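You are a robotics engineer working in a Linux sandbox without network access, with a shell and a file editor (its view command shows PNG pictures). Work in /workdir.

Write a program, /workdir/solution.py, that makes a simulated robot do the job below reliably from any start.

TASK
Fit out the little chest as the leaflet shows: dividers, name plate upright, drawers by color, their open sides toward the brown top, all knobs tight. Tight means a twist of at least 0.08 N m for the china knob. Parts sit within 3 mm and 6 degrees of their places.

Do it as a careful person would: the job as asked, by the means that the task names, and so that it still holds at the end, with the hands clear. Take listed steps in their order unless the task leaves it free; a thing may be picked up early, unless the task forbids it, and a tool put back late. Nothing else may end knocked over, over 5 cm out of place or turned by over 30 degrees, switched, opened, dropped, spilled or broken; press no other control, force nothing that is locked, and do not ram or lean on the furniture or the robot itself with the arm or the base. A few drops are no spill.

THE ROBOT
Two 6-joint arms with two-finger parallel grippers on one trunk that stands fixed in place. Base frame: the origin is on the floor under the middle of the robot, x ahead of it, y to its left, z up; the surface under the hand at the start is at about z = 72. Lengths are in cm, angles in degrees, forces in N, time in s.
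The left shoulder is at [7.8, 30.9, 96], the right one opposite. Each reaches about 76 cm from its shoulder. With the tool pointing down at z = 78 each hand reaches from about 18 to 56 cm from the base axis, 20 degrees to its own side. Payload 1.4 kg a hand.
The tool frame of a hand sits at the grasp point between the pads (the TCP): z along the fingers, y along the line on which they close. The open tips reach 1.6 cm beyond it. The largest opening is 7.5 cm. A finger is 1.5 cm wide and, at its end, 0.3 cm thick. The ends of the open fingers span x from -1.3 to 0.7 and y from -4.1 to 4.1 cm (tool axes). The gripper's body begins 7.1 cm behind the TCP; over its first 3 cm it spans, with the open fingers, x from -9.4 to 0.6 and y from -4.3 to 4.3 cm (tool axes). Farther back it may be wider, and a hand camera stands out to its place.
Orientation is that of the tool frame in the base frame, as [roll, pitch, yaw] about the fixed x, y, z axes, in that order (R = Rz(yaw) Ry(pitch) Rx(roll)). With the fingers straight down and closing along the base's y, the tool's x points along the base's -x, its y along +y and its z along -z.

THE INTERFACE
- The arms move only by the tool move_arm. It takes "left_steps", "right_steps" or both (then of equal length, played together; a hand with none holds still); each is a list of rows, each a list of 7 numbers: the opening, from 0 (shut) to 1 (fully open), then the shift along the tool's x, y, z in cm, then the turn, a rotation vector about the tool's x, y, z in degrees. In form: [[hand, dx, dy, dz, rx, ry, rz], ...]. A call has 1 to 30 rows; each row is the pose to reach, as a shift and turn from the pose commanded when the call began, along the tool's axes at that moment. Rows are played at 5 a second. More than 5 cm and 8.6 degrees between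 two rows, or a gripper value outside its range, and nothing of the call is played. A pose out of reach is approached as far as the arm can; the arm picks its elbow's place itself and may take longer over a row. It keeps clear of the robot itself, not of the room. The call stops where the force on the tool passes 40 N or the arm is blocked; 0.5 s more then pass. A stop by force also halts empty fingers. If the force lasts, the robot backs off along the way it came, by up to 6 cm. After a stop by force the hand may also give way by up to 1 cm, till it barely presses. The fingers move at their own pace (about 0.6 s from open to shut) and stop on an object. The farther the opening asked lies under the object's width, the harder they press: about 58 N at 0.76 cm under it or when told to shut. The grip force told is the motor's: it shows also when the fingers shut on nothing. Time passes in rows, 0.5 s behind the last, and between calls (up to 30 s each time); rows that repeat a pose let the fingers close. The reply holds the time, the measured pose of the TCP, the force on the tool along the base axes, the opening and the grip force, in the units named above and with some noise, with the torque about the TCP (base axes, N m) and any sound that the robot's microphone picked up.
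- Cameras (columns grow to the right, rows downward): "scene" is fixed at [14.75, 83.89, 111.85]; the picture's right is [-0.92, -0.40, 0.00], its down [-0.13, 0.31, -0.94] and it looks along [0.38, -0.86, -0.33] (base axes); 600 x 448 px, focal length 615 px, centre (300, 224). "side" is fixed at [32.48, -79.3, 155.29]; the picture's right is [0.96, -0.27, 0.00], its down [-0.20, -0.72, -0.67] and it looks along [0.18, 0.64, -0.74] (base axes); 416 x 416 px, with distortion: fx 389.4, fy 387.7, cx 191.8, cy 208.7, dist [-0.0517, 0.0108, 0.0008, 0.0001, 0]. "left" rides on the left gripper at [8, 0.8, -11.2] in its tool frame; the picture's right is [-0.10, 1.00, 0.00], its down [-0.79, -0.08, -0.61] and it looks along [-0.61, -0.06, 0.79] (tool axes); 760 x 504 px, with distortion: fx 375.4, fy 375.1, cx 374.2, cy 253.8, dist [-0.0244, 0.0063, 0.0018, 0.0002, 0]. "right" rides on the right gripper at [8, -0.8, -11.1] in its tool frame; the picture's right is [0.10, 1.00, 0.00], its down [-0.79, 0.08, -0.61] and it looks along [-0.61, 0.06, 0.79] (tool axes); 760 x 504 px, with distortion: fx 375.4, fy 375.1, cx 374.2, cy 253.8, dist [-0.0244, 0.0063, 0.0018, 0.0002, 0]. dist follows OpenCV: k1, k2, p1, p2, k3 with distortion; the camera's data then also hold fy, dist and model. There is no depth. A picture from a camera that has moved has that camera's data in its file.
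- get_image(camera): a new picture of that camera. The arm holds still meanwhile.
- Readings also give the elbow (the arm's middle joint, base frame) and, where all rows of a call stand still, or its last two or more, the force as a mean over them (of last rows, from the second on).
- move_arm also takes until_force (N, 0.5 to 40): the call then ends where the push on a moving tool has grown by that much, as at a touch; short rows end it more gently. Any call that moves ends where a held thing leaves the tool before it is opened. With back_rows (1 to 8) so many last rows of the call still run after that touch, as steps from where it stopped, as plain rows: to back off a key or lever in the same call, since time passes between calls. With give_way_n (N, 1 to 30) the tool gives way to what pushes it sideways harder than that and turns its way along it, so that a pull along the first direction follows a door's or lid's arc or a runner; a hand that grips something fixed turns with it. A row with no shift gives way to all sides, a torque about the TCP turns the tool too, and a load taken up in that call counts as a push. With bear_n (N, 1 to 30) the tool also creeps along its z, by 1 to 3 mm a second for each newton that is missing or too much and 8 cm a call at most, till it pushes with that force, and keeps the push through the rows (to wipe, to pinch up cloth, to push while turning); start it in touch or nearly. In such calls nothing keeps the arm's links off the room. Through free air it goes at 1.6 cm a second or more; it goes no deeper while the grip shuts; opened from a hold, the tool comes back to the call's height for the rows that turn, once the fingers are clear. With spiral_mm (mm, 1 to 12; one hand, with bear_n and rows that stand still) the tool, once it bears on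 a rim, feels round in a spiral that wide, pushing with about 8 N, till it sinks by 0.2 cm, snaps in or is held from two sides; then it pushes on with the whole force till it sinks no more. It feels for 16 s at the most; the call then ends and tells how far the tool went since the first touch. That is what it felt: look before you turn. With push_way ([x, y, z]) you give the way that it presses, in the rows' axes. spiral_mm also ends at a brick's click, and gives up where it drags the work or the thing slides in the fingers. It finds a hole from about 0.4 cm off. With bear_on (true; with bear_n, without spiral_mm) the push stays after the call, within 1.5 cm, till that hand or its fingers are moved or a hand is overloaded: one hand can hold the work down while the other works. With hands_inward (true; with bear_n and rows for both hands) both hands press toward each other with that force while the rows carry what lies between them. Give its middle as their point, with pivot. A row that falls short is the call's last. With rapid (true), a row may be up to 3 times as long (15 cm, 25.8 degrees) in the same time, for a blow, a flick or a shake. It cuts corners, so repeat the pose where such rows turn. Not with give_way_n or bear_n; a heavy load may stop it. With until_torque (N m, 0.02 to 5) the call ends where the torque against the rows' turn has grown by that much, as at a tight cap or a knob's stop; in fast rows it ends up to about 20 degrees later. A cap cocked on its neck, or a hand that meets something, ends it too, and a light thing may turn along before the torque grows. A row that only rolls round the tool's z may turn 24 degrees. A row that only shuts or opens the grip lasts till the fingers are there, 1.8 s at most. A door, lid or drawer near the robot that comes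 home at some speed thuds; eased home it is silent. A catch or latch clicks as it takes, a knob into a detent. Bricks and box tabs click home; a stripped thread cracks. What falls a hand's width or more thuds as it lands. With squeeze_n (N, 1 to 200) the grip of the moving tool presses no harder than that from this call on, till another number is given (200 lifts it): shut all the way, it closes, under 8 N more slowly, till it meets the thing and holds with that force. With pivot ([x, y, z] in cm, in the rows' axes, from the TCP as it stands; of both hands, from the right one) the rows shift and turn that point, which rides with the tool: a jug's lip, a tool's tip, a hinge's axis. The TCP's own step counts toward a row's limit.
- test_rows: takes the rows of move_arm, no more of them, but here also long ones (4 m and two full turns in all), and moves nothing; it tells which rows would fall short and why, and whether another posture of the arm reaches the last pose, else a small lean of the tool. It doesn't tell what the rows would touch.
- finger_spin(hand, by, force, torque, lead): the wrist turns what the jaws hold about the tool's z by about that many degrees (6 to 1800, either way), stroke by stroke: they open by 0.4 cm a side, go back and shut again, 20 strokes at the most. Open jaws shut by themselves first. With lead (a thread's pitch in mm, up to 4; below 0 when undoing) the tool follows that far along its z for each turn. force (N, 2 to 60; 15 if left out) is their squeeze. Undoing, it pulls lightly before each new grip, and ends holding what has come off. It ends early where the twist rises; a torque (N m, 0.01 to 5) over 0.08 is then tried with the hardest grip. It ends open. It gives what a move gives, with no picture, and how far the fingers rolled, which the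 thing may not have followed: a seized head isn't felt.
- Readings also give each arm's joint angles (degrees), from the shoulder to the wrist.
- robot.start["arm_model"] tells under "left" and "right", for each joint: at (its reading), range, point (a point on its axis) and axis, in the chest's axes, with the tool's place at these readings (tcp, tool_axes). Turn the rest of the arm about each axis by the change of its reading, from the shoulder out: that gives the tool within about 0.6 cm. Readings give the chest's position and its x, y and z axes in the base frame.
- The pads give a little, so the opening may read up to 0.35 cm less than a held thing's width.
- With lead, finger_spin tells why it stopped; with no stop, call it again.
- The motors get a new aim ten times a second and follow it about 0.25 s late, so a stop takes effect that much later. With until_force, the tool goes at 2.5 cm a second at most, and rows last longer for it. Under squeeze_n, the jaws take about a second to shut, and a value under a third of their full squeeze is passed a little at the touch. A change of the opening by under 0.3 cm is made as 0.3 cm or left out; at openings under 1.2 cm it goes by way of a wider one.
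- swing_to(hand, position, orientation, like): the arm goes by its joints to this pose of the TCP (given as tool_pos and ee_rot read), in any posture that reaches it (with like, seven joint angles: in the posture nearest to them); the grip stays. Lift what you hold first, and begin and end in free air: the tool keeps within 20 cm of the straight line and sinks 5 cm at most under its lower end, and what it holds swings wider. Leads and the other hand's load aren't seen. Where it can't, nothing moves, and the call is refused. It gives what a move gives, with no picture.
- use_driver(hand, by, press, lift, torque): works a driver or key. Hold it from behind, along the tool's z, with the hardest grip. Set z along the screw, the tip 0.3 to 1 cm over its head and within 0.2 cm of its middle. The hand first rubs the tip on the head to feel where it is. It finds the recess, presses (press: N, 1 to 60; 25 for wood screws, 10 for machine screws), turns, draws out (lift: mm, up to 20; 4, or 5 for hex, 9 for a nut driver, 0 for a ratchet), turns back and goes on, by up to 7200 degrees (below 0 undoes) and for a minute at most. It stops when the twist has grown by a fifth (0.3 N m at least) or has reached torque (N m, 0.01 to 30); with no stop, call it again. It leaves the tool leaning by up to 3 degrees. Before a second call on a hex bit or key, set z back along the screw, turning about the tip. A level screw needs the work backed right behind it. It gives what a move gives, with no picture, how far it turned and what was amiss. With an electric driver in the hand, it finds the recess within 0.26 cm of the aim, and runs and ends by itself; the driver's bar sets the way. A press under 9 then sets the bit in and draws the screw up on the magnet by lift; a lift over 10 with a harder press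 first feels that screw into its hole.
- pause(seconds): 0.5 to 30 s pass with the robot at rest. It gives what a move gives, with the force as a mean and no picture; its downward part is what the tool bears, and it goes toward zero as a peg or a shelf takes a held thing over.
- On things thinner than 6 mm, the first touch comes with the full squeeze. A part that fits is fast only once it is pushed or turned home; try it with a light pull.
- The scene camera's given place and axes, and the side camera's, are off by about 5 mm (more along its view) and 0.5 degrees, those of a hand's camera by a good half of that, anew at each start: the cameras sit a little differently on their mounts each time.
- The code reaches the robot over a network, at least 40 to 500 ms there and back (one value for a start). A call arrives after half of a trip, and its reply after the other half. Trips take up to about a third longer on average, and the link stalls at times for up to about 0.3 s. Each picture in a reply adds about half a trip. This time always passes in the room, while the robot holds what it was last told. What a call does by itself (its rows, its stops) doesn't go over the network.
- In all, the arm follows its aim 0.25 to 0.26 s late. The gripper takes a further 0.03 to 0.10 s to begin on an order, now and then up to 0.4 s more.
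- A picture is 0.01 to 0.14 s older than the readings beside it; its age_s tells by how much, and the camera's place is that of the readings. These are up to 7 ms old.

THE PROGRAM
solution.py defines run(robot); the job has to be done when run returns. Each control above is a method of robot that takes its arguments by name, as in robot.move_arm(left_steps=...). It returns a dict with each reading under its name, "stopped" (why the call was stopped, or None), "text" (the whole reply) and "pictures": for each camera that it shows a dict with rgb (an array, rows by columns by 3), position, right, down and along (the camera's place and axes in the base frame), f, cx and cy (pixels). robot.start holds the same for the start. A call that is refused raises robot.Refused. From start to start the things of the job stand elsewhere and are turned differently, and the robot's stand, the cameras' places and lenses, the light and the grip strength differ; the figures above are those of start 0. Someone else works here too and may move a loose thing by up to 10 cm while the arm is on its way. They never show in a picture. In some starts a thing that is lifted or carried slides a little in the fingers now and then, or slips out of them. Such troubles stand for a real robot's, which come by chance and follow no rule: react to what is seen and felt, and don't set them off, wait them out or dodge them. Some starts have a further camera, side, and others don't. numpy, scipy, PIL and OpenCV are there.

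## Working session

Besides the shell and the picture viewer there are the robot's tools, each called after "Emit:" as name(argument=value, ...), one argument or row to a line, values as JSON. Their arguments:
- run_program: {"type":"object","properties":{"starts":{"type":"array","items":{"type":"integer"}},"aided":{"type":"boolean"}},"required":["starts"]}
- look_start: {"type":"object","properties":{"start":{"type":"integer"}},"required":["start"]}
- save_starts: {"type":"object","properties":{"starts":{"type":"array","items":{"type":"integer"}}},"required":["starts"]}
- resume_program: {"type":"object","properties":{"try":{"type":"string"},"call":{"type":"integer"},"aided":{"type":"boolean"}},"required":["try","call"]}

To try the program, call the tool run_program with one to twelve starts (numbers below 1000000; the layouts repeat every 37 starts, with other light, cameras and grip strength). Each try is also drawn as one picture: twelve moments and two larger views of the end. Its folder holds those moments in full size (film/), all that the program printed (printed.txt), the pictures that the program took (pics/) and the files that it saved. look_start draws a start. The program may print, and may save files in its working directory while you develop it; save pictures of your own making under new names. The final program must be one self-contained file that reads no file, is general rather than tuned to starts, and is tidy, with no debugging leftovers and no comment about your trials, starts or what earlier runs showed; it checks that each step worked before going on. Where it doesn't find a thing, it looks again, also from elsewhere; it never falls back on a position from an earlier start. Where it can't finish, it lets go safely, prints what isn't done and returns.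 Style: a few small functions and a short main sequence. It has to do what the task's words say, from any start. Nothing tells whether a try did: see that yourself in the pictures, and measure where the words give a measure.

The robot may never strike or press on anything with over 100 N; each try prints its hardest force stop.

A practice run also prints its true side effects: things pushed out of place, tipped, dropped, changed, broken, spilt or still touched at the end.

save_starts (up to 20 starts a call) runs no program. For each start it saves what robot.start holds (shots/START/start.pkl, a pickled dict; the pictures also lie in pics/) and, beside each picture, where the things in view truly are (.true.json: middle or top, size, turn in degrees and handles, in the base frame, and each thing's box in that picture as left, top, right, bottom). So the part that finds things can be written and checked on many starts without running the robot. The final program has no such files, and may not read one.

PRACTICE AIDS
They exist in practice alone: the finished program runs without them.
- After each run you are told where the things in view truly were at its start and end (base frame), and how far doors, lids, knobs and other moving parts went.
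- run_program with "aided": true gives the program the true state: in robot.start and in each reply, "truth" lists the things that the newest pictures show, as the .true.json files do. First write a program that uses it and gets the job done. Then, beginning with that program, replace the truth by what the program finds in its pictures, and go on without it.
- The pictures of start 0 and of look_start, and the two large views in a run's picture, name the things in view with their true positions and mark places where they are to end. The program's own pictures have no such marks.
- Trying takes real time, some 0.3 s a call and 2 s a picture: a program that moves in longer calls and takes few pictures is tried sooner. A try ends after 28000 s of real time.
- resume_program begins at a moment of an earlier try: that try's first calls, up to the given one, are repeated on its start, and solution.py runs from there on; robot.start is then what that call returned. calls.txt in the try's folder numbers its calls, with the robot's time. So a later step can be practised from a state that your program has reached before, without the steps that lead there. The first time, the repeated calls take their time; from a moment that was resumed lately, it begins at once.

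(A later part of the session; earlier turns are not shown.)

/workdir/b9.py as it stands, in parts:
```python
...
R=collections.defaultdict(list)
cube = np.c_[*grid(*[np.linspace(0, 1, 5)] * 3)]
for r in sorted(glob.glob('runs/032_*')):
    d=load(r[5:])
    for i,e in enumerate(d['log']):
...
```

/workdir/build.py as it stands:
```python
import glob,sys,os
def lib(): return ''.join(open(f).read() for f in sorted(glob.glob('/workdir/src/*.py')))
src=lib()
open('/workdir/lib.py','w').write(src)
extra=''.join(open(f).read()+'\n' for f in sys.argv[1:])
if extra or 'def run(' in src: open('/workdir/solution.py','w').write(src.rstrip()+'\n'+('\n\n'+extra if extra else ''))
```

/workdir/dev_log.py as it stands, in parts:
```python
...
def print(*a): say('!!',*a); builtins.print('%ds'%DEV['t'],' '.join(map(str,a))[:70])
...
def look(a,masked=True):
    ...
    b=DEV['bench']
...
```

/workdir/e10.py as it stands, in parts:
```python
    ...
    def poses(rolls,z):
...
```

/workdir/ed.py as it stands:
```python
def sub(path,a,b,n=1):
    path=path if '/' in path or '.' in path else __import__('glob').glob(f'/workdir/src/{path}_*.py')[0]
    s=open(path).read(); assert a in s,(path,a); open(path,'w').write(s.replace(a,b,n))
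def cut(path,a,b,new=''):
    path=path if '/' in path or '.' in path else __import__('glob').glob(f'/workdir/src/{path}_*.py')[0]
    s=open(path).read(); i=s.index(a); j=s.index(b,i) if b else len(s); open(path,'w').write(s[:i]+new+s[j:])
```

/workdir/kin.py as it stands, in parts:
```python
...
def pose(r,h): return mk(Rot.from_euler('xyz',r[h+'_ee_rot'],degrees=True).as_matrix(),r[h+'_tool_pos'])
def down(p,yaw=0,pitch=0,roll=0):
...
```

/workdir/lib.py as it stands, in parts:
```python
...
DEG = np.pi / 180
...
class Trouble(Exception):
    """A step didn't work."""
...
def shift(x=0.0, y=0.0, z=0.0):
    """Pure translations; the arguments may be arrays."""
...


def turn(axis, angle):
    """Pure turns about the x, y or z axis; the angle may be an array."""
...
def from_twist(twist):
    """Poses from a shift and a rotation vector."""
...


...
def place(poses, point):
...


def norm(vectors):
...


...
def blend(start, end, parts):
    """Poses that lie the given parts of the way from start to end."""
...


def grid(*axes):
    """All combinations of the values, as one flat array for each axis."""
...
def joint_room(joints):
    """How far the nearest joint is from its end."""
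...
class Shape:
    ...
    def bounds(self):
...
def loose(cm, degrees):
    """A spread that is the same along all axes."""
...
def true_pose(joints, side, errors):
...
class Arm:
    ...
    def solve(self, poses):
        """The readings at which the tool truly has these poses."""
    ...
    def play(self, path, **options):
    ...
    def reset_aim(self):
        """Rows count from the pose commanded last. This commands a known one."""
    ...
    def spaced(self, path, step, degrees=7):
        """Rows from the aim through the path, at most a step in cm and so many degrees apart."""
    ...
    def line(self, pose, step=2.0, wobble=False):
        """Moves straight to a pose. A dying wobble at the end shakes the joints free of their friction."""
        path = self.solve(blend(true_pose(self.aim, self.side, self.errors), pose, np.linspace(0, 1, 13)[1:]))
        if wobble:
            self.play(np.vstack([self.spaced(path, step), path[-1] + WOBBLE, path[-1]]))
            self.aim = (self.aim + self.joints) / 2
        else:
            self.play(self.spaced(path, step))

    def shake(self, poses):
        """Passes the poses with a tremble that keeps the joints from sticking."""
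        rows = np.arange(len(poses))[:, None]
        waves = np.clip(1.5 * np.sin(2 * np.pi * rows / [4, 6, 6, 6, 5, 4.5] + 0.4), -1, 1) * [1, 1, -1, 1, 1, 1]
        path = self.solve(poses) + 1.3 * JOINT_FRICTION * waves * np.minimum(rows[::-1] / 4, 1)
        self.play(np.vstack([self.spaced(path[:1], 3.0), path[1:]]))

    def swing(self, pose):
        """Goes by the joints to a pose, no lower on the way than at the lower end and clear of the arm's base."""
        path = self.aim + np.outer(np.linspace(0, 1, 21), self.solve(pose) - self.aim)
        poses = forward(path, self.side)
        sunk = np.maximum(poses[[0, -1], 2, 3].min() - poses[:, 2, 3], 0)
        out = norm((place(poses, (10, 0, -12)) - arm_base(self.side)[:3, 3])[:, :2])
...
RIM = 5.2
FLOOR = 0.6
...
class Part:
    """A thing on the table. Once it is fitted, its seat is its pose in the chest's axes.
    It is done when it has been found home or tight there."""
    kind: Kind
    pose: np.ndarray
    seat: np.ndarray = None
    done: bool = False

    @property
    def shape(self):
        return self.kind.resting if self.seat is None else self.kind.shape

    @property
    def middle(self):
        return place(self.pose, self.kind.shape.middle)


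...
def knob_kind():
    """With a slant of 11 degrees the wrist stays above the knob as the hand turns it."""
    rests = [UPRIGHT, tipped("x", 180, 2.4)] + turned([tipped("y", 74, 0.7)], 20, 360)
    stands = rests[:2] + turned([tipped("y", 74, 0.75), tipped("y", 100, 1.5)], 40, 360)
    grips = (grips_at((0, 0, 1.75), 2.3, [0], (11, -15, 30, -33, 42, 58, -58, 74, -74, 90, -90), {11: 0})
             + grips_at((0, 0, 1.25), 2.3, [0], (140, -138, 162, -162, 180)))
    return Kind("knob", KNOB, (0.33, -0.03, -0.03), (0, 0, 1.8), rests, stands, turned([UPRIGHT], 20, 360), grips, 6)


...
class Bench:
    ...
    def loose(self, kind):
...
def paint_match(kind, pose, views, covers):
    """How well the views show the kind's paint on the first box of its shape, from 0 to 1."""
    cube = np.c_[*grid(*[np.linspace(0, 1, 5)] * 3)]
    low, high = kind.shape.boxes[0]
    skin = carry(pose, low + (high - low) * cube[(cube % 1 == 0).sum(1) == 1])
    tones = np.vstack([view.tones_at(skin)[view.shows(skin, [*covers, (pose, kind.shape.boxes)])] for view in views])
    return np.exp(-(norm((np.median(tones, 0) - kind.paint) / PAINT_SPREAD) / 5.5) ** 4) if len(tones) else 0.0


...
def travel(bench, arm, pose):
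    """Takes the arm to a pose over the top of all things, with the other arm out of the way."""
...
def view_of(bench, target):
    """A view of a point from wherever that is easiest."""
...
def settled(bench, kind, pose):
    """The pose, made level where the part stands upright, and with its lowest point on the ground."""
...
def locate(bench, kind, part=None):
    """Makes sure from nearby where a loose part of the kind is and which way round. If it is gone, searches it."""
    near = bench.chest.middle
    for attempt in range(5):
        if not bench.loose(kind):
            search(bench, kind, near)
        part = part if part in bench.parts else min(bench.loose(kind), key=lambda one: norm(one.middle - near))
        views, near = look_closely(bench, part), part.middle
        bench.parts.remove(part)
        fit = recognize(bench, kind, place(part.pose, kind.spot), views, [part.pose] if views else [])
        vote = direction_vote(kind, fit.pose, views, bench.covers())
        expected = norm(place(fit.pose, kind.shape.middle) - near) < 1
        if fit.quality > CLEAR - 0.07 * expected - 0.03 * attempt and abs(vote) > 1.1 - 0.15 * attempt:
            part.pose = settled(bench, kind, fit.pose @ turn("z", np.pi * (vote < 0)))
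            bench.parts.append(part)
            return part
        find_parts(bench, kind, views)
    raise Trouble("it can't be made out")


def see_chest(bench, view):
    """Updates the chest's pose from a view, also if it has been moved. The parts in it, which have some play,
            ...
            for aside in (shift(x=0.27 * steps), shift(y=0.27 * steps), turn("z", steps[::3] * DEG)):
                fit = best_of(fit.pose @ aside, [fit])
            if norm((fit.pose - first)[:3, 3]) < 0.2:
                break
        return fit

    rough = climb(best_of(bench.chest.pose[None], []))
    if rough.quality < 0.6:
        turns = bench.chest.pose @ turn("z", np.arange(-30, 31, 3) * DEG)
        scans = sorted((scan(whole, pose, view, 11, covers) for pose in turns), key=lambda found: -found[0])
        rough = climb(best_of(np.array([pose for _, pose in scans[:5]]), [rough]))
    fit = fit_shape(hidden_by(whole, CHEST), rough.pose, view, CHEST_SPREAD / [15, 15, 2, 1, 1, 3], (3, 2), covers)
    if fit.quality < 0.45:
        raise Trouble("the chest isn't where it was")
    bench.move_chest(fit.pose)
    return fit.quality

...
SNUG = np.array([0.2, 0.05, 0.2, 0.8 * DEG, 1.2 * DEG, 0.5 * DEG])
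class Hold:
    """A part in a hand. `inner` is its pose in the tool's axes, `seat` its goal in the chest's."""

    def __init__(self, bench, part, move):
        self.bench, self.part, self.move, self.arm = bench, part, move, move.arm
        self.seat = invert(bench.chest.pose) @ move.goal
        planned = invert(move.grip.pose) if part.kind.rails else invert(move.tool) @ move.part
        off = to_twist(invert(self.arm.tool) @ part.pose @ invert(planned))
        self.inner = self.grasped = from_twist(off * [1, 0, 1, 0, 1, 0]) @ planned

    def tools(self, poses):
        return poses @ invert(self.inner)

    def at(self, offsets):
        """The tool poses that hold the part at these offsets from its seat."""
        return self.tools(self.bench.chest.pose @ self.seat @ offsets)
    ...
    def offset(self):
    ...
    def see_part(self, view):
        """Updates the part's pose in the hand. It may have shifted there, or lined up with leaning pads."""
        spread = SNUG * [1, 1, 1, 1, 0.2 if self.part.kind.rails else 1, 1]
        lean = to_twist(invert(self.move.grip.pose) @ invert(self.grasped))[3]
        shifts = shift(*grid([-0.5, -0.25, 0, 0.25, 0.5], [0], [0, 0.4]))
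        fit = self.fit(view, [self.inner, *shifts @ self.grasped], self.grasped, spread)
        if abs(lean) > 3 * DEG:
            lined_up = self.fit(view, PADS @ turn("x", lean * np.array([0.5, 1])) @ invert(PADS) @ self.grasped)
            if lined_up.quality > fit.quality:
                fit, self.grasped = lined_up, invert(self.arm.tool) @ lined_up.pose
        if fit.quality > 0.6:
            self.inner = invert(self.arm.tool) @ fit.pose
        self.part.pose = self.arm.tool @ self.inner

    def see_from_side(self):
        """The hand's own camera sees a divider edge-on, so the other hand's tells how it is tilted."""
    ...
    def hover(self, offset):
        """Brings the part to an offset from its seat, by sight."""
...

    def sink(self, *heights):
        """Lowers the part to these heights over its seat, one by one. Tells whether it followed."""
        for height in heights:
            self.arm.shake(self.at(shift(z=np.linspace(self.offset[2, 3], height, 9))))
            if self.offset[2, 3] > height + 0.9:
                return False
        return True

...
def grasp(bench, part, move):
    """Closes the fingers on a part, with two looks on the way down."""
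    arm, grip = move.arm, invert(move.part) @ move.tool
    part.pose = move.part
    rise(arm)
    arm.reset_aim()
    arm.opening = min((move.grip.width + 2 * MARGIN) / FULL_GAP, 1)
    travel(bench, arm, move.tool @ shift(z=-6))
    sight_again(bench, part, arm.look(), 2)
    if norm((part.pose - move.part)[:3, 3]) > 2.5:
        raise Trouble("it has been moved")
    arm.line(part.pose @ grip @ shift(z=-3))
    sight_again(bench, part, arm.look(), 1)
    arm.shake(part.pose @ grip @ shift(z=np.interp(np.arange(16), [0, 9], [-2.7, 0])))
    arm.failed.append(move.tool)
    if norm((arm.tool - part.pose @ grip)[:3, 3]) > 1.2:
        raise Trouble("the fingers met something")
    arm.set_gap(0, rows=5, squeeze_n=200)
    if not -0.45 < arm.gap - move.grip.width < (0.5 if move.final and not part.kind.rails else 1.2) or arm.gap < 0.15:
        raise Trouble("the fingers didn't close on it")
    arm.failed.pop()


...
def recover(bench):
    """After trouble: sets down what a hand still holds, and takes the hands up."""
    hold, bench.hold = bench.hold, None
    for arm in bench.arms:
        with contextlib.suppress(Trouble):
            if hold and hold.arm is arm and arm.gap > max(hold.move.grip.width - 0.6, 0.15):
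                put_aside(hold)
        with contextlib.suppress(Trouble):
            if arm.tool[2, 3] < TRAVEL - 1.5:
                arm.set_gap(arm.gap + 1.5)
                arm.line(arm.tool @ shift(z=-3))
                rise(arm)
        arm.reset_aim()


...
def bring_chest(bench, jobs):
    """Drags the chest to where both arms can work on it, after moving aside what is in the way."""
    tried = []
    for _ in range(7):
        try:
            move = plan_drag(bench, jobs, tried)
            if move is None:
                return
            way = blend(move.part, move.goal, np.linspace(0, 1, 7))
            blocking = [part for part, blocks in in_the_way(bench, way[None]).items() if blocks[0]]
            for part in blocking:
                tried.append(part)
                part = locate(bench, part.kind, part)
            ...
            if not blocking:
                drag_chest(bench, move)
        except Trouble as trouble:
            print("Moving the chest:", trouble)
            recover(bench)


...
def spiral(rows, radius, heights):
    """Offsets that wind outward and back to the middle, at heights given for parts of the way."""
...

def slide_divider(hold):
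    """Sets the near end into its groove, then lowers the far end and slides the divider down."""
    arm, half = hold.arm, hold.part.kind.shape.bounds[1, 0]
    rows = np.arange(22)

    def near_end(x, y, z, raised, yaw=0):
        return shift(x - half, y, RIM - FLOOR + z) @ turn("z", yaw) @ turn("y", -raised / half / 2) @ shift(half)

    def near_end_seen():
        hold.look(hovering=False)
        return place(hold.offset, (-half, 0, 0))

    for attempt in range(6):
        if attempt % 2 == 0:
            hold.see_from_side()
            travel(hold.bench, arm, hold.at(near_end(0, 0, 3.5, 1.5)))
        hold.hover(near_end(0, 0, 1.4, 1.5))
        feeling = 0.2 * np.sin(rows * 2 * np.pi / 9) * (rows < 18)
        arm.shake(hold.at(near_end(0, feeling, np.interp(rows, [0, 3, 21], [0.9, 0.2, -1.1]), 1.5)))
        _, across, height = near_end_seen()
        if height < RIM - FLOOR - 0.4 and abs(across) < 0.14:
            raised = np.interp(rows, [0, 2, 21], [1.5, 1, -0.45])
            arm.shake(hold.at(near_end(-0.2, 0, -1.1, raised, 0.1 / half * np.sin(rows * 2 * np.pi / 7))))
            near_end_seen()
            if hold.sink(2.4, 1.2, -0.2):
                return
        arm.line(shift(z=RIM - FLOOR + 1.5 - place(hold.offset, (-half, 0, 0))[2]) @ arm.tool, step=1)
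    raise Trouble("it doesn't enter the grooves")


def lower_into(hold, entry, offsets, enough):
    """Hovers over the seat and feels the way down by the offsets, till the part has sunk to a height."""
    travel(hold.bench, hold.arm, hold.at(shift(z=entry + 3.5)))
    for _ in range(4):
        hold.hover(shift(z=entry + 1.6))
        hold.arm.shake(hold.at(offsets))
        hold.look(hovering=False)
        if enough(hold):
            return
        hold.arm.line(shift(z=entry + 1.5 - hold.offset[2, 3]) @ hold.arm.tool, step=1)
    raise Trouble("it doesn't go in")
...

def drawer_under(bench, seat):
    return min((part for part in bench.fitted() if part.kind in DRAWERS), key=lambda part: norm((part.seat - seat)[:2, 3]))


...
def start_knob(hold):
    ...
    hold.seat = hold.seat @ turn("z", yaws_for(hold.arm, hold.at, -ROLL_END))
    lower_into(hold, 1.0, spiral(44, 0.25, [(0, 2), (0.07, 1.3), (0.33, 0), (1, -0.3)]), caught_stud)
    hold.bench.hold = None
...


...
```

```bash
cd /workdir && python - <<'E'
from ed import *
# arm
sub('30','''        """Moves straight to a pose. A dying wobble at the end shakes the joints free of their friction."""
        path = self.solve(blend(true_pose(self.aim, self.side, self.errors), pose, np.linspace(0, 1, 13)[1:]))
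''','''        """Moves straight to a pose, as far as that is in reach. A dying wobble frees the joints of their friction."""
        path = self.solve(blend(true_pose(self.aim, self.side, self.errors), pose, np.linspace(0, 1, 13)[1:]))
        path = np.vstack([self.aim, path[joint_room(path) > -1.5 * DEG]])
''')
sub('30','''        """Passes the poses with a tremble that keeps the joints from sticking."""''','''        """Passes the poses with a tremble that keeps the joints from sticking. After a hard touch it goes on gently."""''')
sub('30','''        self.play(np.vstack([self.spaced(path[:1], 3.0), path[1:]]))
''','''        try:
            self.play(np.vstack([self.spaced(path[:1], 3.0), path[1:]]))
        except Trouble as trouble:
            if "force" not in str(trouble):
                raise
            self.line(poses[-1], step=0.2)
''')
# paint
sub('60','''    cube = np.c_[*grid(*[np.linspace(0, 1, 5)] * 3)]
    low, high = kind.shape.boxes[0]
''','''    low, high = kind.shape.boxes[0]
    cube = np.c_[*grid(*[np.linspace(0, 1, 2 + round(size / 0.5)) for size in high - low])]
''')
sub('45','(140, -138, 162, -162, 180)','(140, -138, 148, -150, 164, -162, 180)')
sub('45','''    It is done when it has been found home or tight there."""''','''    It is done when it has been found home or tight there. `tries` counts how often it has been chosen."""''')
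sub('45','''    done: bool = False
''','''    done: bool = False
    tries: int = 0
''')
sub('75','''        part = part if part in bench.parts else min(bench.loose(kind), key=lambda one: norm(one.middle - near))
''','''        if part not in bench.parts:
            part = min(bench.loose(kind), key=lambda one: norm(one.middle - near) + 20 * one.tries)
        part.tries += 1
''')
sub('75','np.arange(-30, 31, 3) * DEG','np.arange(-60, 61, 3) * DEG')
# hold
sub('80','''    """A part in a hand. `inner` is its pose in the tool's axes, `seat` its goal in the chest's."""''','''    """A part in a hand. `inner` is its pose in the tool's axes, `seat` its goal in the chest's.
    `drift` tells how the soft arm gives way sideways as it presses the part down."""''')
sub('80','''        self.inner = self.grasped = from_twist(off * [1, 0, 1, 0, 1, 0]) @ planned
''','''        self.inner = self.grasped = from_twist(off * [1, 0, 1, 0, 1, 0]) @ planned
        self.drift = np.zeros(3)

    @property
    def lost(self):
        return self.arm.gap < max(self.move.grip.width - 1.2, 0.15)
''')
sub('80','''        spread = SNUG * [1, 1, 1, 1, 0.2 if self.part.kind.rails else 1, 1]
''','''        if self.lost:
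            raise Trouble("it has slipped out")
        spread = SNUG * [1, 1, 1, 1, 0.2 if self.part.kind.rails else 1, 1]
''')
sub('80','''    def sink(self, *heights):''','''    def feel(self, offsets):
        """Feels for the seat by way of the offsets, aiming against the drift that earlier tries had."""
        self.arm.shake(self.at(shift(*-self.drift) @ offsets))
        self.look(hovering=False)
        self.drift = np.clip(self.drift + [*0.7 * (self.offset - offsets[-1])[:2, 3], 0.07], -0.4, 0.4)

    def sink(self, *heights):''')
sub('80','''if hold and hold.arm is arm and arm.gap > max(hold.move.grip.width - 0.6, 0.15):''','''if hold and hold.arm is arm and not hold.lost:''')
sub('80','''    """After trouble: sets down what a hand still holds, and takes the hands up."""
    hold, bench.hold = bench.hold, None
''','''    """After trouble: sets down what a hand still holds, takes the hands up and looks where the chest is."""
    hold, bench.hold = bench.hold, None
    if hold and hold.lost:
        hold.part.pose = settled(bench, hold.part.kind, hold.arm.tool @ hold.inner)
''')
sub('80','''        arm.reset_aim()


def drag_chest''','''        arm.reset_aim()
    with contextlib.suppress(Trouble):
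        see_chest(bench, view_of(bench, bench.chest.middle))


def drag_chest''')
sub('80','np.interp(np.arange(16), [0, 9], [-2.7, 0])','np.interp(np.arange(16), [0, 9], [-2.7, 0.1])')
# fit
cut('85','def slide_divider','def drawer_under','''def slide_divider(hold):
    """Sets the near end into its groove, then lowers the far end and slides the divider down."""
    arm, half = hold.arm, hold.part.kind.shape.bounds[1, 0]
    rows = np.arange(22)

    def near_end(x, y, z, raised, yaw=0):
        return shift(x - half, y, RIM - FLOOR + z) @ turn("z", yaw) @ turn("y", -raised / half / 2) @ shift(half)

    for attempt in range(6):
        if attempt % 2 == 0:
            hold.see_from_side()
            travel(hold.bench, arm, hold.at(near_end(0, 0, 3.5, 1.5)))
        hold.hover(near_end(0, 0, 1.4, 1.5))
        feeling = 0.25 * np.sin(rows * 2 * np.pi / 9) * (rows < 18)
        hold.feel(near_end(0, feeling, np.interp(rows, [0, 3, 7, 16, 21], [0.9, 0.2, -0.3, -0.6, -1.1]), 1.5))
        _, across, height = place(hold.offset, (-half, 0, 0))
        if height < RIM - FLOOR - 0.4 and abs(across) < 0.14:
            raised = np.interp(rows, [0, 2, 21], [1.5, 1, -0.45])
            arm.shake(hold.at(near_end(-0.2, 0, -1.1, raised, 0.1 / half * np.sin(rows * 2 * np.pi / 7))))
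            hold.look(hovering=False)
            if hold.sink(2.4, 1.2, -0.2):
                return
        arm.line(shift(z=RIM - FLOOR + 1.5 - place(hold.offset, (-half, 0, 0))[2]) @ arm.tool, step=1)
    raise Trouble("it doesn't enter the grooves")


def lower_into(hold, entry, offsets, enough):
    """Hovers over the seat and feels the way down by the offsets, till the part has gone in far enough."""
    travel(hold.bench, hold.arm, hold.at(shift(z=entry + 3.5)))
    for _ in range(5):
        hold.hover(shift(z=entry + 1.6))
        hold.feel(offsets)
        if enough(hold):
            return
        hold.arm.line(shift(z=entry + 1.5 - hold.offset[2, 3]) @ hold.arm.tool, step=1)
    raise Trouble("it doesn't go in")


def slide_drawer(hold):
    """The fingers let go above the other drawers, and it slides down the rest of the way."""
    offsets = spiral(22, 0.2, [(0, 5.3), (0.15, 4.6), (0.35, 3.9), (0.8, 3.6), (1, 3.1)])
    lower_into(hold, 4.3, offsets, lambda hold: hold.offset[2, 3] < 3.8)
    hold.arm.shake(hold.at(shift(z=np.linspace(3.0, 1.0, 10))))


def pin_plate(hold):
    offsets = spiral(44, 0.25, [(0, 1.7), (0.07, 1.0), (0.25, 0.2), (0.8, -0.1), (1, -0.6)])
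    twists = turn("z", 1.5 * DEG * np.sin(np.arange(44) * 2 * np.pi / 11) * (np.arange(44) < 38))
    lower_into(hold, 0.75, offsets @ twists, lambda hold: hold.offset[2, 3] < 0.4)


''')
sub('85','''    lower_into(hold, 1.0, spiral(44, 0.25, [(0, 2), (0.07, 1.3), (0.33, 0), (1, -0.3)]), caught_stud)''','''    lower_into(hold, 1.0, shift(0.1) @ spiral(44, 0.35, [(0, 2), (0.07, 1.3), (0.25, 0.5), (1, 0.35)]), caught_stud)''')
sub('90','''            except Trouble as trouble:
                print(f"{kind.name}''','''            except (Trouble, ValueError) as trouble:
                print(f"{kind.name}''')
sub('90','''    except Trouble as trouble:
        print("Stopped:"''','''    except (Trouble, ValueError) as trouble:
        print("Stopped:"''')
E
python build.py dev_log.py; cat p1c.py; for s in 0 1 12 14 20 33 5 6; do echo == $s; awk '/CP /{printf "\n%s %s %s:", $1,$4,$5} /plan/{printf " [%s %s]", $3,$10} / off /{if ($0 !~ / q\[/) printf " x"} /!!/{printf " !!"}' runs/032_start$s/log.txt | grep -v knob | tr '\n' ';'; echo; done
```

```text
from p1 import *
for s in eval(sys.argv[1]):
    b=bench_of(s); t0=time.time(); o=[]
    for step in STEPS:
        J=open_jobs(b); tried=[]
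        for it in range(4 if step is not STEPS[4] else 0):
            m=plan_drag(b,J,tried)
            if not m: break
            way=blend(m.part,m.goal,np.linspace(0,1,7)); bl=[p for p,k in in_the_way(b,way[None]).items() if k[0]]
            for p in bl:
                tried.append(p)
                try: a=plan_move(b,p,m.goal@dict(J)[p.kind],way); p.pose=a.goal; o.append('aside '+p.kind.name[:4]+':'+desc(a))
                except Trouble: o.append('FAIL '+p.kind.name)
            if not bl: b.move_chest(m.goal); o.append('DRAG %s %s y%d w%.0f'%(desc(m),m.goal[:2,3],yaw_of(m.goal)/DEG,working_costs(b,b.chest.pose[None],J)[0]))
        for kind,seat in step.jobs:
            p=min(b.loose(kind),key=lambda p:norm(p.middle-b.chest.middle)); t=kind.name[:3]+':'
            for i in range(4):
                try: m=plan_move(b,p,b.chest.pose@seat)
                except Trouble: t+='FAIL';break
                t+=desc(m)+'>'*(not m.final); p.pose=m.goal
                if m.final: break
                p.pose=settled(b,kind,p.pose)
            else: t+='LOOP'
            p.seat=seat;p.pose=b.chest.pose@seat;p.done=True;o.append(t)
    print(s,*o,'%.0fs'%(time.time()-t0),flush=True)
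== 0
;70/106s stock :;87/166s long divider: [right SEAT] x x;127/236s short divider: [right SEAT] x x x;174/322s short divider: [right SEAT] x x x x x x !!;274/510s short divider: [right SEAT] x x;313/580s name plate: [right SEAT] x x;354/661s red drawer: [left SEAT] x x;395/731s yellow drawer: [left stand] [right SEAT] x;457/831s green drawer: [left stand] [right SEAT] x x;524/946s pink drawer: [left stand] [right SEAT] x;586/1054s teal drawer: [left stand] [right SEAT] x;646/1149s grey drawer: [left stand] [right SEAT] x;
== 1
;72/112s stock :;72/112s long divider: [right SEAT] x x x x;121/233s short divider: [right SEAT] x x;162/310s short divider: [right SEAT] x x x;209/394s name plate: [right stand] [left SEAT] x;267/499s red drawer: [left SEAT] x;299/554s yellow drawer: [left SEAT] x;331/608s green drawer: [left SEAT] x;362/656s pink drawer: [left SEAT] x;394/707s teal drawer: [left SEAT] !!;411/730s grey drawer: [left SEAT] x;442/783s teal drawer: [left SEAT] x;
== 12
;71/120s stock :;87/175s long divider: [right SEAT] x x;129/257s short divider: [right SEAT] x x;169/332s short divider: [right SEAT] x x x x;230/448s name plate: [right SEAT] x;262/512s red drawer: [left SEAT] x x x;311/609s yellow drawer: [left stand] [left stand] !!;357/681s green drawer: [left SEAT] x x x;401/759s pink drawer: [left SEAT] x;433/814s teal drawer: [left SEAT] x;465/866s grey drawer: [left stand] [left SEAT] x;555/1010s yellow drawer: [left stand] [left SEAT] x;
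== 14
;70/114s stock :;86/171s long divider: [right SEAT] x x x;134/263s short divider: [right SEAT] x x;174/336s short divider: [right SEAT] x x x x x x x x x x;273/544s name plate: [right stand] [left SEAT] x;333/654s red drawer: [left SEAT] x;365/707s yellow drawer: !!;409/779s green drawer: [left SEAT] x;441/831s pink drawer: [left stand] [left stand] [left SEAT] x;526/972s teal drawer: [left SEAT] x;558/1022s grey drawer: [left SEAT] x;590/1073s yellow drawer: [left SEAT] x;
== 20
;70/115s stock :;86/173s long divider: [right SEAT] x x x;133/271s short divider: [right SEAT] x x;174/352s short divider: [right SEAT] x x;215/429s name plate: [right stand] [left stand] [left SEAT] x x;308/605s red drawer: [left SEAT] x;340/662s yellow drawer: [left stand] [left SEAT] x;405/769s green drawer: [left SEAT] x;437/829s pink drawer: [left stand] [left SEAT] x;495/923s teal drawer: [left SEAT] x;527/975s grey drawer: [left SEAT] x;
== 33
;70/106s stock :;86/160s long divider: [right SEAT] x x;128/236s short divider: [right SEAT] x x;168/305s short divider: [right SEAT] x x;209/376s name plate: [right SEAT] x;241/429s red drawer: [left SEAT] x;274/483s yellow drawer: [left SEAT] x;307/535s green drawer: [left SEAT] x;341/590s pink drawer: [left SEAT] x;375/645s teal drawer: [left SEAT] x;412/702s grey drawer: [left SEAT] x;
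== 5
;70/117s stock :;86/175s long divider: [right SEAT] x x x;133/265s short divider: [right SEAT] x x;173/341s short divider: [right SEAT] x x;214/416s name plate: [right SEAT] x;245/477s red drawer: [left SEAT] x;278/539s yellow drawer: [left SEAT] x;310/594s green drawer: [left SEAT] x;342/648s pink drawer: [left SEAT] x x;381/714s teal drawer: [left SEAT] !!;398/737s grey drawer: [left SEAT] x;429/788s teal drawer: [left SEAT] !!;447/816s teal drawer: [left SEAT] x;
== 6
;70/119s stock :;86/178s long divider: [right SEAT] x x;123/257s short divider: [right SEAT] x x;162/334s short divider: [right SEAT] x x x x;214/434s name plate: [right SEAT] x;246/496s red drawer: [left stand] [left SEAT] x x;321/635s yellow drawer: [left stand] [left SEAT] x;379/733s green drawer: [left SEAT] x;411/789s pink drawer: [left stand] [left SEAT] x;469/887s teal drawer: [left SEAT] x x x x !!;531/1001s grey drawer: [left SEAT] x;583/1088s teal drawer: [left SEAT] x;
```

```bash
cd /workdir && ls && wc -l src/* && cat build.py && cat dev_log.py
```

```text
an1.py
an2.py
b1.py
b10.py
b1s.py
b1t.py
b2.py
b3.py
b4.py
b5.py
b6.py
b7.py
b8.py
b9.py
build.py
bun.py
bundle.py
c1.py
c10.py
c11.py
c12.py
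c13.py
c2.py
c3.py
c4.py
c5.py
c6.py
c7.py
c8.py
c9.py
cov.py
dev_base.py
dev_data.py
dev_knob.py
dev_log.py
dev_skill.py
dev_skill2.py
dev_x.py
dl.py
e1.py
e10.py
e11.py
e2.py
e3.py
e4.py
e5.py
e6.py
e7.py
e8.py
e9.py
ed.py
fr3.pkl
g_div.py
g_drawer.py
g_knob.py
g_pins.py
g_plate.py
geo_fing.py
geo_fing2.py
geo_frame.py
k1.py
k2.py
k3.py
k4.py
k5.py
k6.py
k7.py
kin.py
lib.py
mkstate.py
mont.py
o1.py
o10.py
o11.py
o12.py
o2.py
o3.py
o4.py
o5.py
o6.py
o7.py
o8.py
o9.py
p1.py
p1b.py
p1c.py
p2.py
p3.py
paints.pkl
pics
runs
shots
show.py
sight.pkl
solution.py
src
src_bak1
src_bak2
src_bak3
start0
state.py
t1.py
t_chest.py
t_knob.py
t_new.py
truth.py
v
vis0.py
zoom.py
   26 src/00_head.py
  142 src/10_geometry.py
  271 src/20_vision.py
  159 src/30_arm.py
  134 src/40_shapes.py
  117 src/45_parts.py
  134 src/50_calibrate.py
   60 src/55_bench.py
  168 src/60_find.py
  189 src/70_plan.py
  165 src/75_look.py
  233 src/80_handle.py
  189 src/85_fit.py
   81 src/90_main.py
 2068 total
import glob,sys,os
def lib(): return ''.join(open(f).read() for f in sorted(glob.glob('/workdir/src/*.py')))
src=lib()
open('/workdir/lib.py','w').write(src)
extra=''.join(open(f).read()+'\n' for f in sys.argv[1:])
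if extra or 'def run(' in src: open('/workdir/solution.py','w').write(src.rstrip()+'\n'+('\n\n'+extra if extra else ''))
# development wrapper: logging only
import pickle,time,traceback
np.set_printoptions(precision=2,suppress=True,linewidth=220)
DEV={'n':0,'t':0,'truth':None,'bench':None,'cps':[]}
LOG=[]
import builtins
LOGF=open('log.txt','w')
def say(*a): builtins.print('%d/%ds'%(DEV['n'],DEV['t']),*a,flush=True,file=LOGF)
def print(*a): say('!!',*a); builtins.print('%ds'%DEV['t'],' '.join(map(str,a))[:70])
def tw(p): t=to_twist(p); return np.r_[t[:3],t[3:]/DEG]
class Rec:
    def __init__(s,robot): s.r=robot; s.start=robot.start; s.Refused=robot.Refused; s.last=robot.start
    def __getattr__(s,n):
        def f(**k):
            try: s.last=getattr(s.r,n)(**k)
            except s.Refused as e: say('REFUSED',n,e); raise
            DEV['n']+=1; DEV['t']=s.last.get('time',DEV['t']) or DEV['t']
            if s.last.get('stopped'): say('  stop:',s.last['stopped'][:110])
            for l in s.last.get('text','').split('\n'):
                if 'sound' in l or 'heard' in l: say('  ',l[:100])
            return s.last
        return f
_look=Arm.look
def look(a,masked=True):
    v=_look(a,masked); p=a.robot.last['pictures'][a.name]; v.n=len(LOG); DEV['truth']=a.robot.last.get('truth')
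    b=DEV['bench']
    LOG.append(dict(call=DEV['n'],h=a.name,joints=a.joints,aim=a.aim,gap=a.gap,pic=dict(p,rgb=cv2.imencode('.jpg',p['rgb'],[1,95,cv2.IMWRITE_JPEG_SAMPLING_FACTOR,cv2.IMWRITE_JPEG_SAMPLING_FACTOR_444])[1]),masked=masked,truth=DEV['truth'],fits=[],parts=snapshot(b) if b else None)); return v
Arm.look=look
def snapshot(b): return [(p.kind.name,p.pose,p.seat,p.kind.shape.bounds[1,0]) for p in b.parts]
def note(v,shape,pose): LOG[v.n]['fits'].append(([k for k in 'CHEST LONG_DIVIDER SHORT_DIVIDER PLATE DRAWER FRONT KNOB'.split() if globals()[k] is shape][0],pose))
def tru(part):
    T=[t for t in DEV['truth'] or [] if part.kind.name.split()[0] in t['name']]
    if not T: return ''
    t=min(T,key=lambda t:norm(np.array(t['centre'])-part.middle)); return 'T%s y%d t%d'%(t['centre'],t['yaw'],t['tilt'])
def wrap(owner,name,after=None,before=None):
    d=globals() if owner is None else None
    f=d[name] if d else getattr(owner,name)
    def g(*a,**k):
        s=before(*a,**k) if before else None
        r=f(*a,**k)
        if after: after(r,s,*a,**k)
        return r
    if d: d[name]=g
    else: setattr(owner,name,g)
def pdesc(p): return '%s %s l%d y%d'%(p.kind.name,p.middle.round(1),lean_of(p.pose)/DEG,yaw_of(p.pose)/DEG)
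def mdesc(m,kind):
    g=m.grip.pose; return '%s w%.1f slant%d lean%d roll%d room%d -> %s %s l%d'%(m.arm.name,m.grip.width,round(np.arccos(np.clip(-g[2,2],-1,1))/DEG),round(to_twist(invert(m.part@g)@m.tool)[3]/DEG),m.arm.solve(m.tool)[5]/DEG,m.arm.room(m.tool)/DEG,'SEAT' if m.final else 'stand',m.goal[:2,3].round(1),lean_of(m.goal)/DEG)
LAST={}
wrap(None,'recognize',lambda r,s,*a,**k: LAST.__setitem__('rec',r))
wrap(None,'direction_vote',lambda r,s,kind,pose,views,*a: (say(' close q%.2f vote %.1f pics'%(LAST['rec'].quality,r),[v.n for v in views]),[note(v,kind.shape,pose) for v in views]))
wrap(None,'locate',lambda r,s,*a,**k: say('LOCATE',pdesc(r),tru(r)))
wrap(None,'search',None,lambda b,kind,near: (print('SEARCH',kind.name),_rc(b)))
wrap(None,'plan_move',lambda r,s,b,p,*a: say(' plan',mdesc(r,p.kind)))
wrap(None,'plan_drag',lambda r,s,b,*a: say('DRAG',b.chest.pose[:2,3],round(yaw_of(b.chest.pose)/DEG),r and mdesc(r,FRAME)+' yaw %d'%(yaw_of(r.goal)/DEG)))
wrap(None,'paint_match',lambda r,s,*a: LAST.__setitem__('pm',r))
wrap(None,'sight_again',lambda r,s,b,p,v,rad: (note(v,p.kind.shape,p.pose),say('  sight #%d'%v.n,(p.pose-s)[:3,3],'paint %.2f'%LAST.get('pm',0))),lambda b,p,v,rad: p.pose)
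wrap(None,'grasp',lambda r,s,b,p,m: say('  grasped',tw(invert(p.pose@invert(m.part)@m.tool)@m.arm.tool),'gap',m.arm.gap))
wrap(Hold,'fit',lambda r,s,*a: LAST.setdefault('hq',[]).append(round(r.quality,2)))
wrap(Hold,'see_from_side',lambda r,s,h: say('  SIDE #%d'%(len(LOG)-1),LAST.pop('hq'),tw(invert(s)@LAST['slid'])),lambda h: h.grasped)
wrap(Hold,'fit_slid',lambda r,s,h,v: (LAST.__setitem__('slid',invert(h.arm.tool)@r.pose),note(v,h.part.kind.shape,r.pose)))
wrap(Hold,'sink',lambda r,s,h,*a: say('   sink',r,tw(h.offset),tru(h.part)))
def _rc(b):
    DEV['troubles']=DEV.get('troubles',0)+1
    if DEV['troubles']>globals().get('MAXT',7) or DEV['t']>4800: raise SystemError('too many troubles')
wrap(None,'recover',None,_rc)
def _sp(r,s,h,v,*a): note(v,h.part.kind.shape,h.part.pose); LAST['inhand']='q%s %s'%(np.array(LAST.pop('hq')),tw(invert(PADS)@h.inner@h.move.grip.pose@PADS).round(1)); 
wrap(Hold,'see_part',_sp)
wrap(None,'pick_up',lambda r,s,*a: say('  held #%d'%(len(LOG)-1),LAST['inhand'],'gap',r.arm.gap))
wrap(None,'see_chest',lambda r,s,b,v: (note(v,CHEST,b.chest.pose),LAST.__setitem__('cq',r),LAST.__setitem__('mv',tw(invert(s)@b.chest.pose)[[0,1,5]].round(1))),lambda b,v: b.chest.pose)
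wrap(Hold,'look',lambda r,s,h,hovering=True: say('   #%d'%r.n,'off',tw(h.offset),'cq%.2f'%LAST['cq'],LAST['mv'],LAST['inhand'] if hovering else '',tru(h.part)))
wrap(None,'see_front',lambda r,s,h,v: (note(v,FRONT,r.pose),say('    front q%.2f'%r.quality,tw(invert(drawer_under(h.bench,h.seat).pose)@r.pose)[:3])))
wrap(None,'height_in_chest',lambda r,s,b,p,v: say('  HEIGHT #%d'%v.n,p.kind.name,r and round(r,2),tru(p)))
def _kn(b,t): return Part(KNOBS,t(np.eye(4))@invert(KNOBS.grips[0].pose))
wrap(None,'regrip',lambda r,s,b,a,t,q: say('    regrip #%d'%(len(LOG)-1),'cq%.2f'%LAST['cq'],LAST['mv'],(invert(_kn(b,t).pose)@a.tool@invert(KNOBS.grips[0].pose))[:3,3],'gap',a.gap,tru(_kn(b,t))))
wrap(None,'turn_knob',lambda r,s,a,*_: say('    stroke to %d tz %.2f F %s'%(a.joints[5]/DEG,a.reply[a.name+'_torque'][2],a.reply[a.name+'_force'])))
wrap(None,'press_home',None,lambda b,p: print('PRESS',p.kind.name))
wrap(Hold,'let_go',None,lambda h,*a: say('  let go tz %.2f'%h.arm.reply[h.arm.name+'_torque'][2],h.arm.reply[h.arm.name+'_force']))
def checkpoint(b,tag):
    DEV['bench']=b; DEV['cps'].append(dict(call=DEV['n'],tag=tag,parts=snapshot(b),boards=b.boards,arms={a.name:(a.errors,a.mount,a.read_mount,a.white,a.opening) for a in b.arms})); say('CP',len(DEV['cps'])-1,tag)
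wrap(None,'fit_part',None,lambda b,kind,*a: checkpoint(b,kind.name))
wrap(None,'take_stock',lambda b,*a: (checkpoint(b,'stock'),say('stock',len(b.parts))))
def restore(robot,cp):
    arms=[]
    for h in ('right','left'):
        a=Arm.__new__(Arm); a.robot=robot; a.name=h; a.side=1 if h=='left' else -1
        a.errors,a.mount,a.read_mount,a.white,a.opening=cp['arms'][h]; a.failed=[]
        a.take_reply(robot.pause(seconds=.5)); a.aim=a.joints; a.reset_aim(); arms.append(a)
    b=Bench(arms,cp['parts'][0][1],cp['boards']); K={k.name:k for k in KINDS}
    for n,pose,seat,half in cp['parts'][1:]:
        if seat is not None: seat=min((s for k,s in open_jobs(None)),key=lambda s:abs(s-seat).sum())
        b.parts.append(Part(K[n] if n in K else Kind('rails',(LONG if half>6 else SHORT).rails),pose,seat,seat is not None))
    return b
_run=run
def run(robot):
    robot=Rec(robot); t0=time.time()
    try:
        if 'STATE' in globals():
            b=restore(robot,STATE)
            [do_step(b,s) for s in STEPS[:globals().get('UPTO',9)] if open_jobs(b,[s])]; [park(a) for a in b.arms]
        else: _run(robot)
    except Exception as e: traceback.print_exc(file=LOGF); print(repr(e))
    finally:
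        b=DEV['bench']
        pickle.dump(dict(log=LOG,cps=DEV['cps'],arms={a.name:(a.errors,a.mount,a.read_mount) for a in b.arms} if b else None,white={a.name:a.white for a in b.arms} if b else None),open('data.pkl','wb'))
        print('END real %ds pics %d open %d'%(time.time()-t0,len(LOG),len(open_jobs(b))))
```

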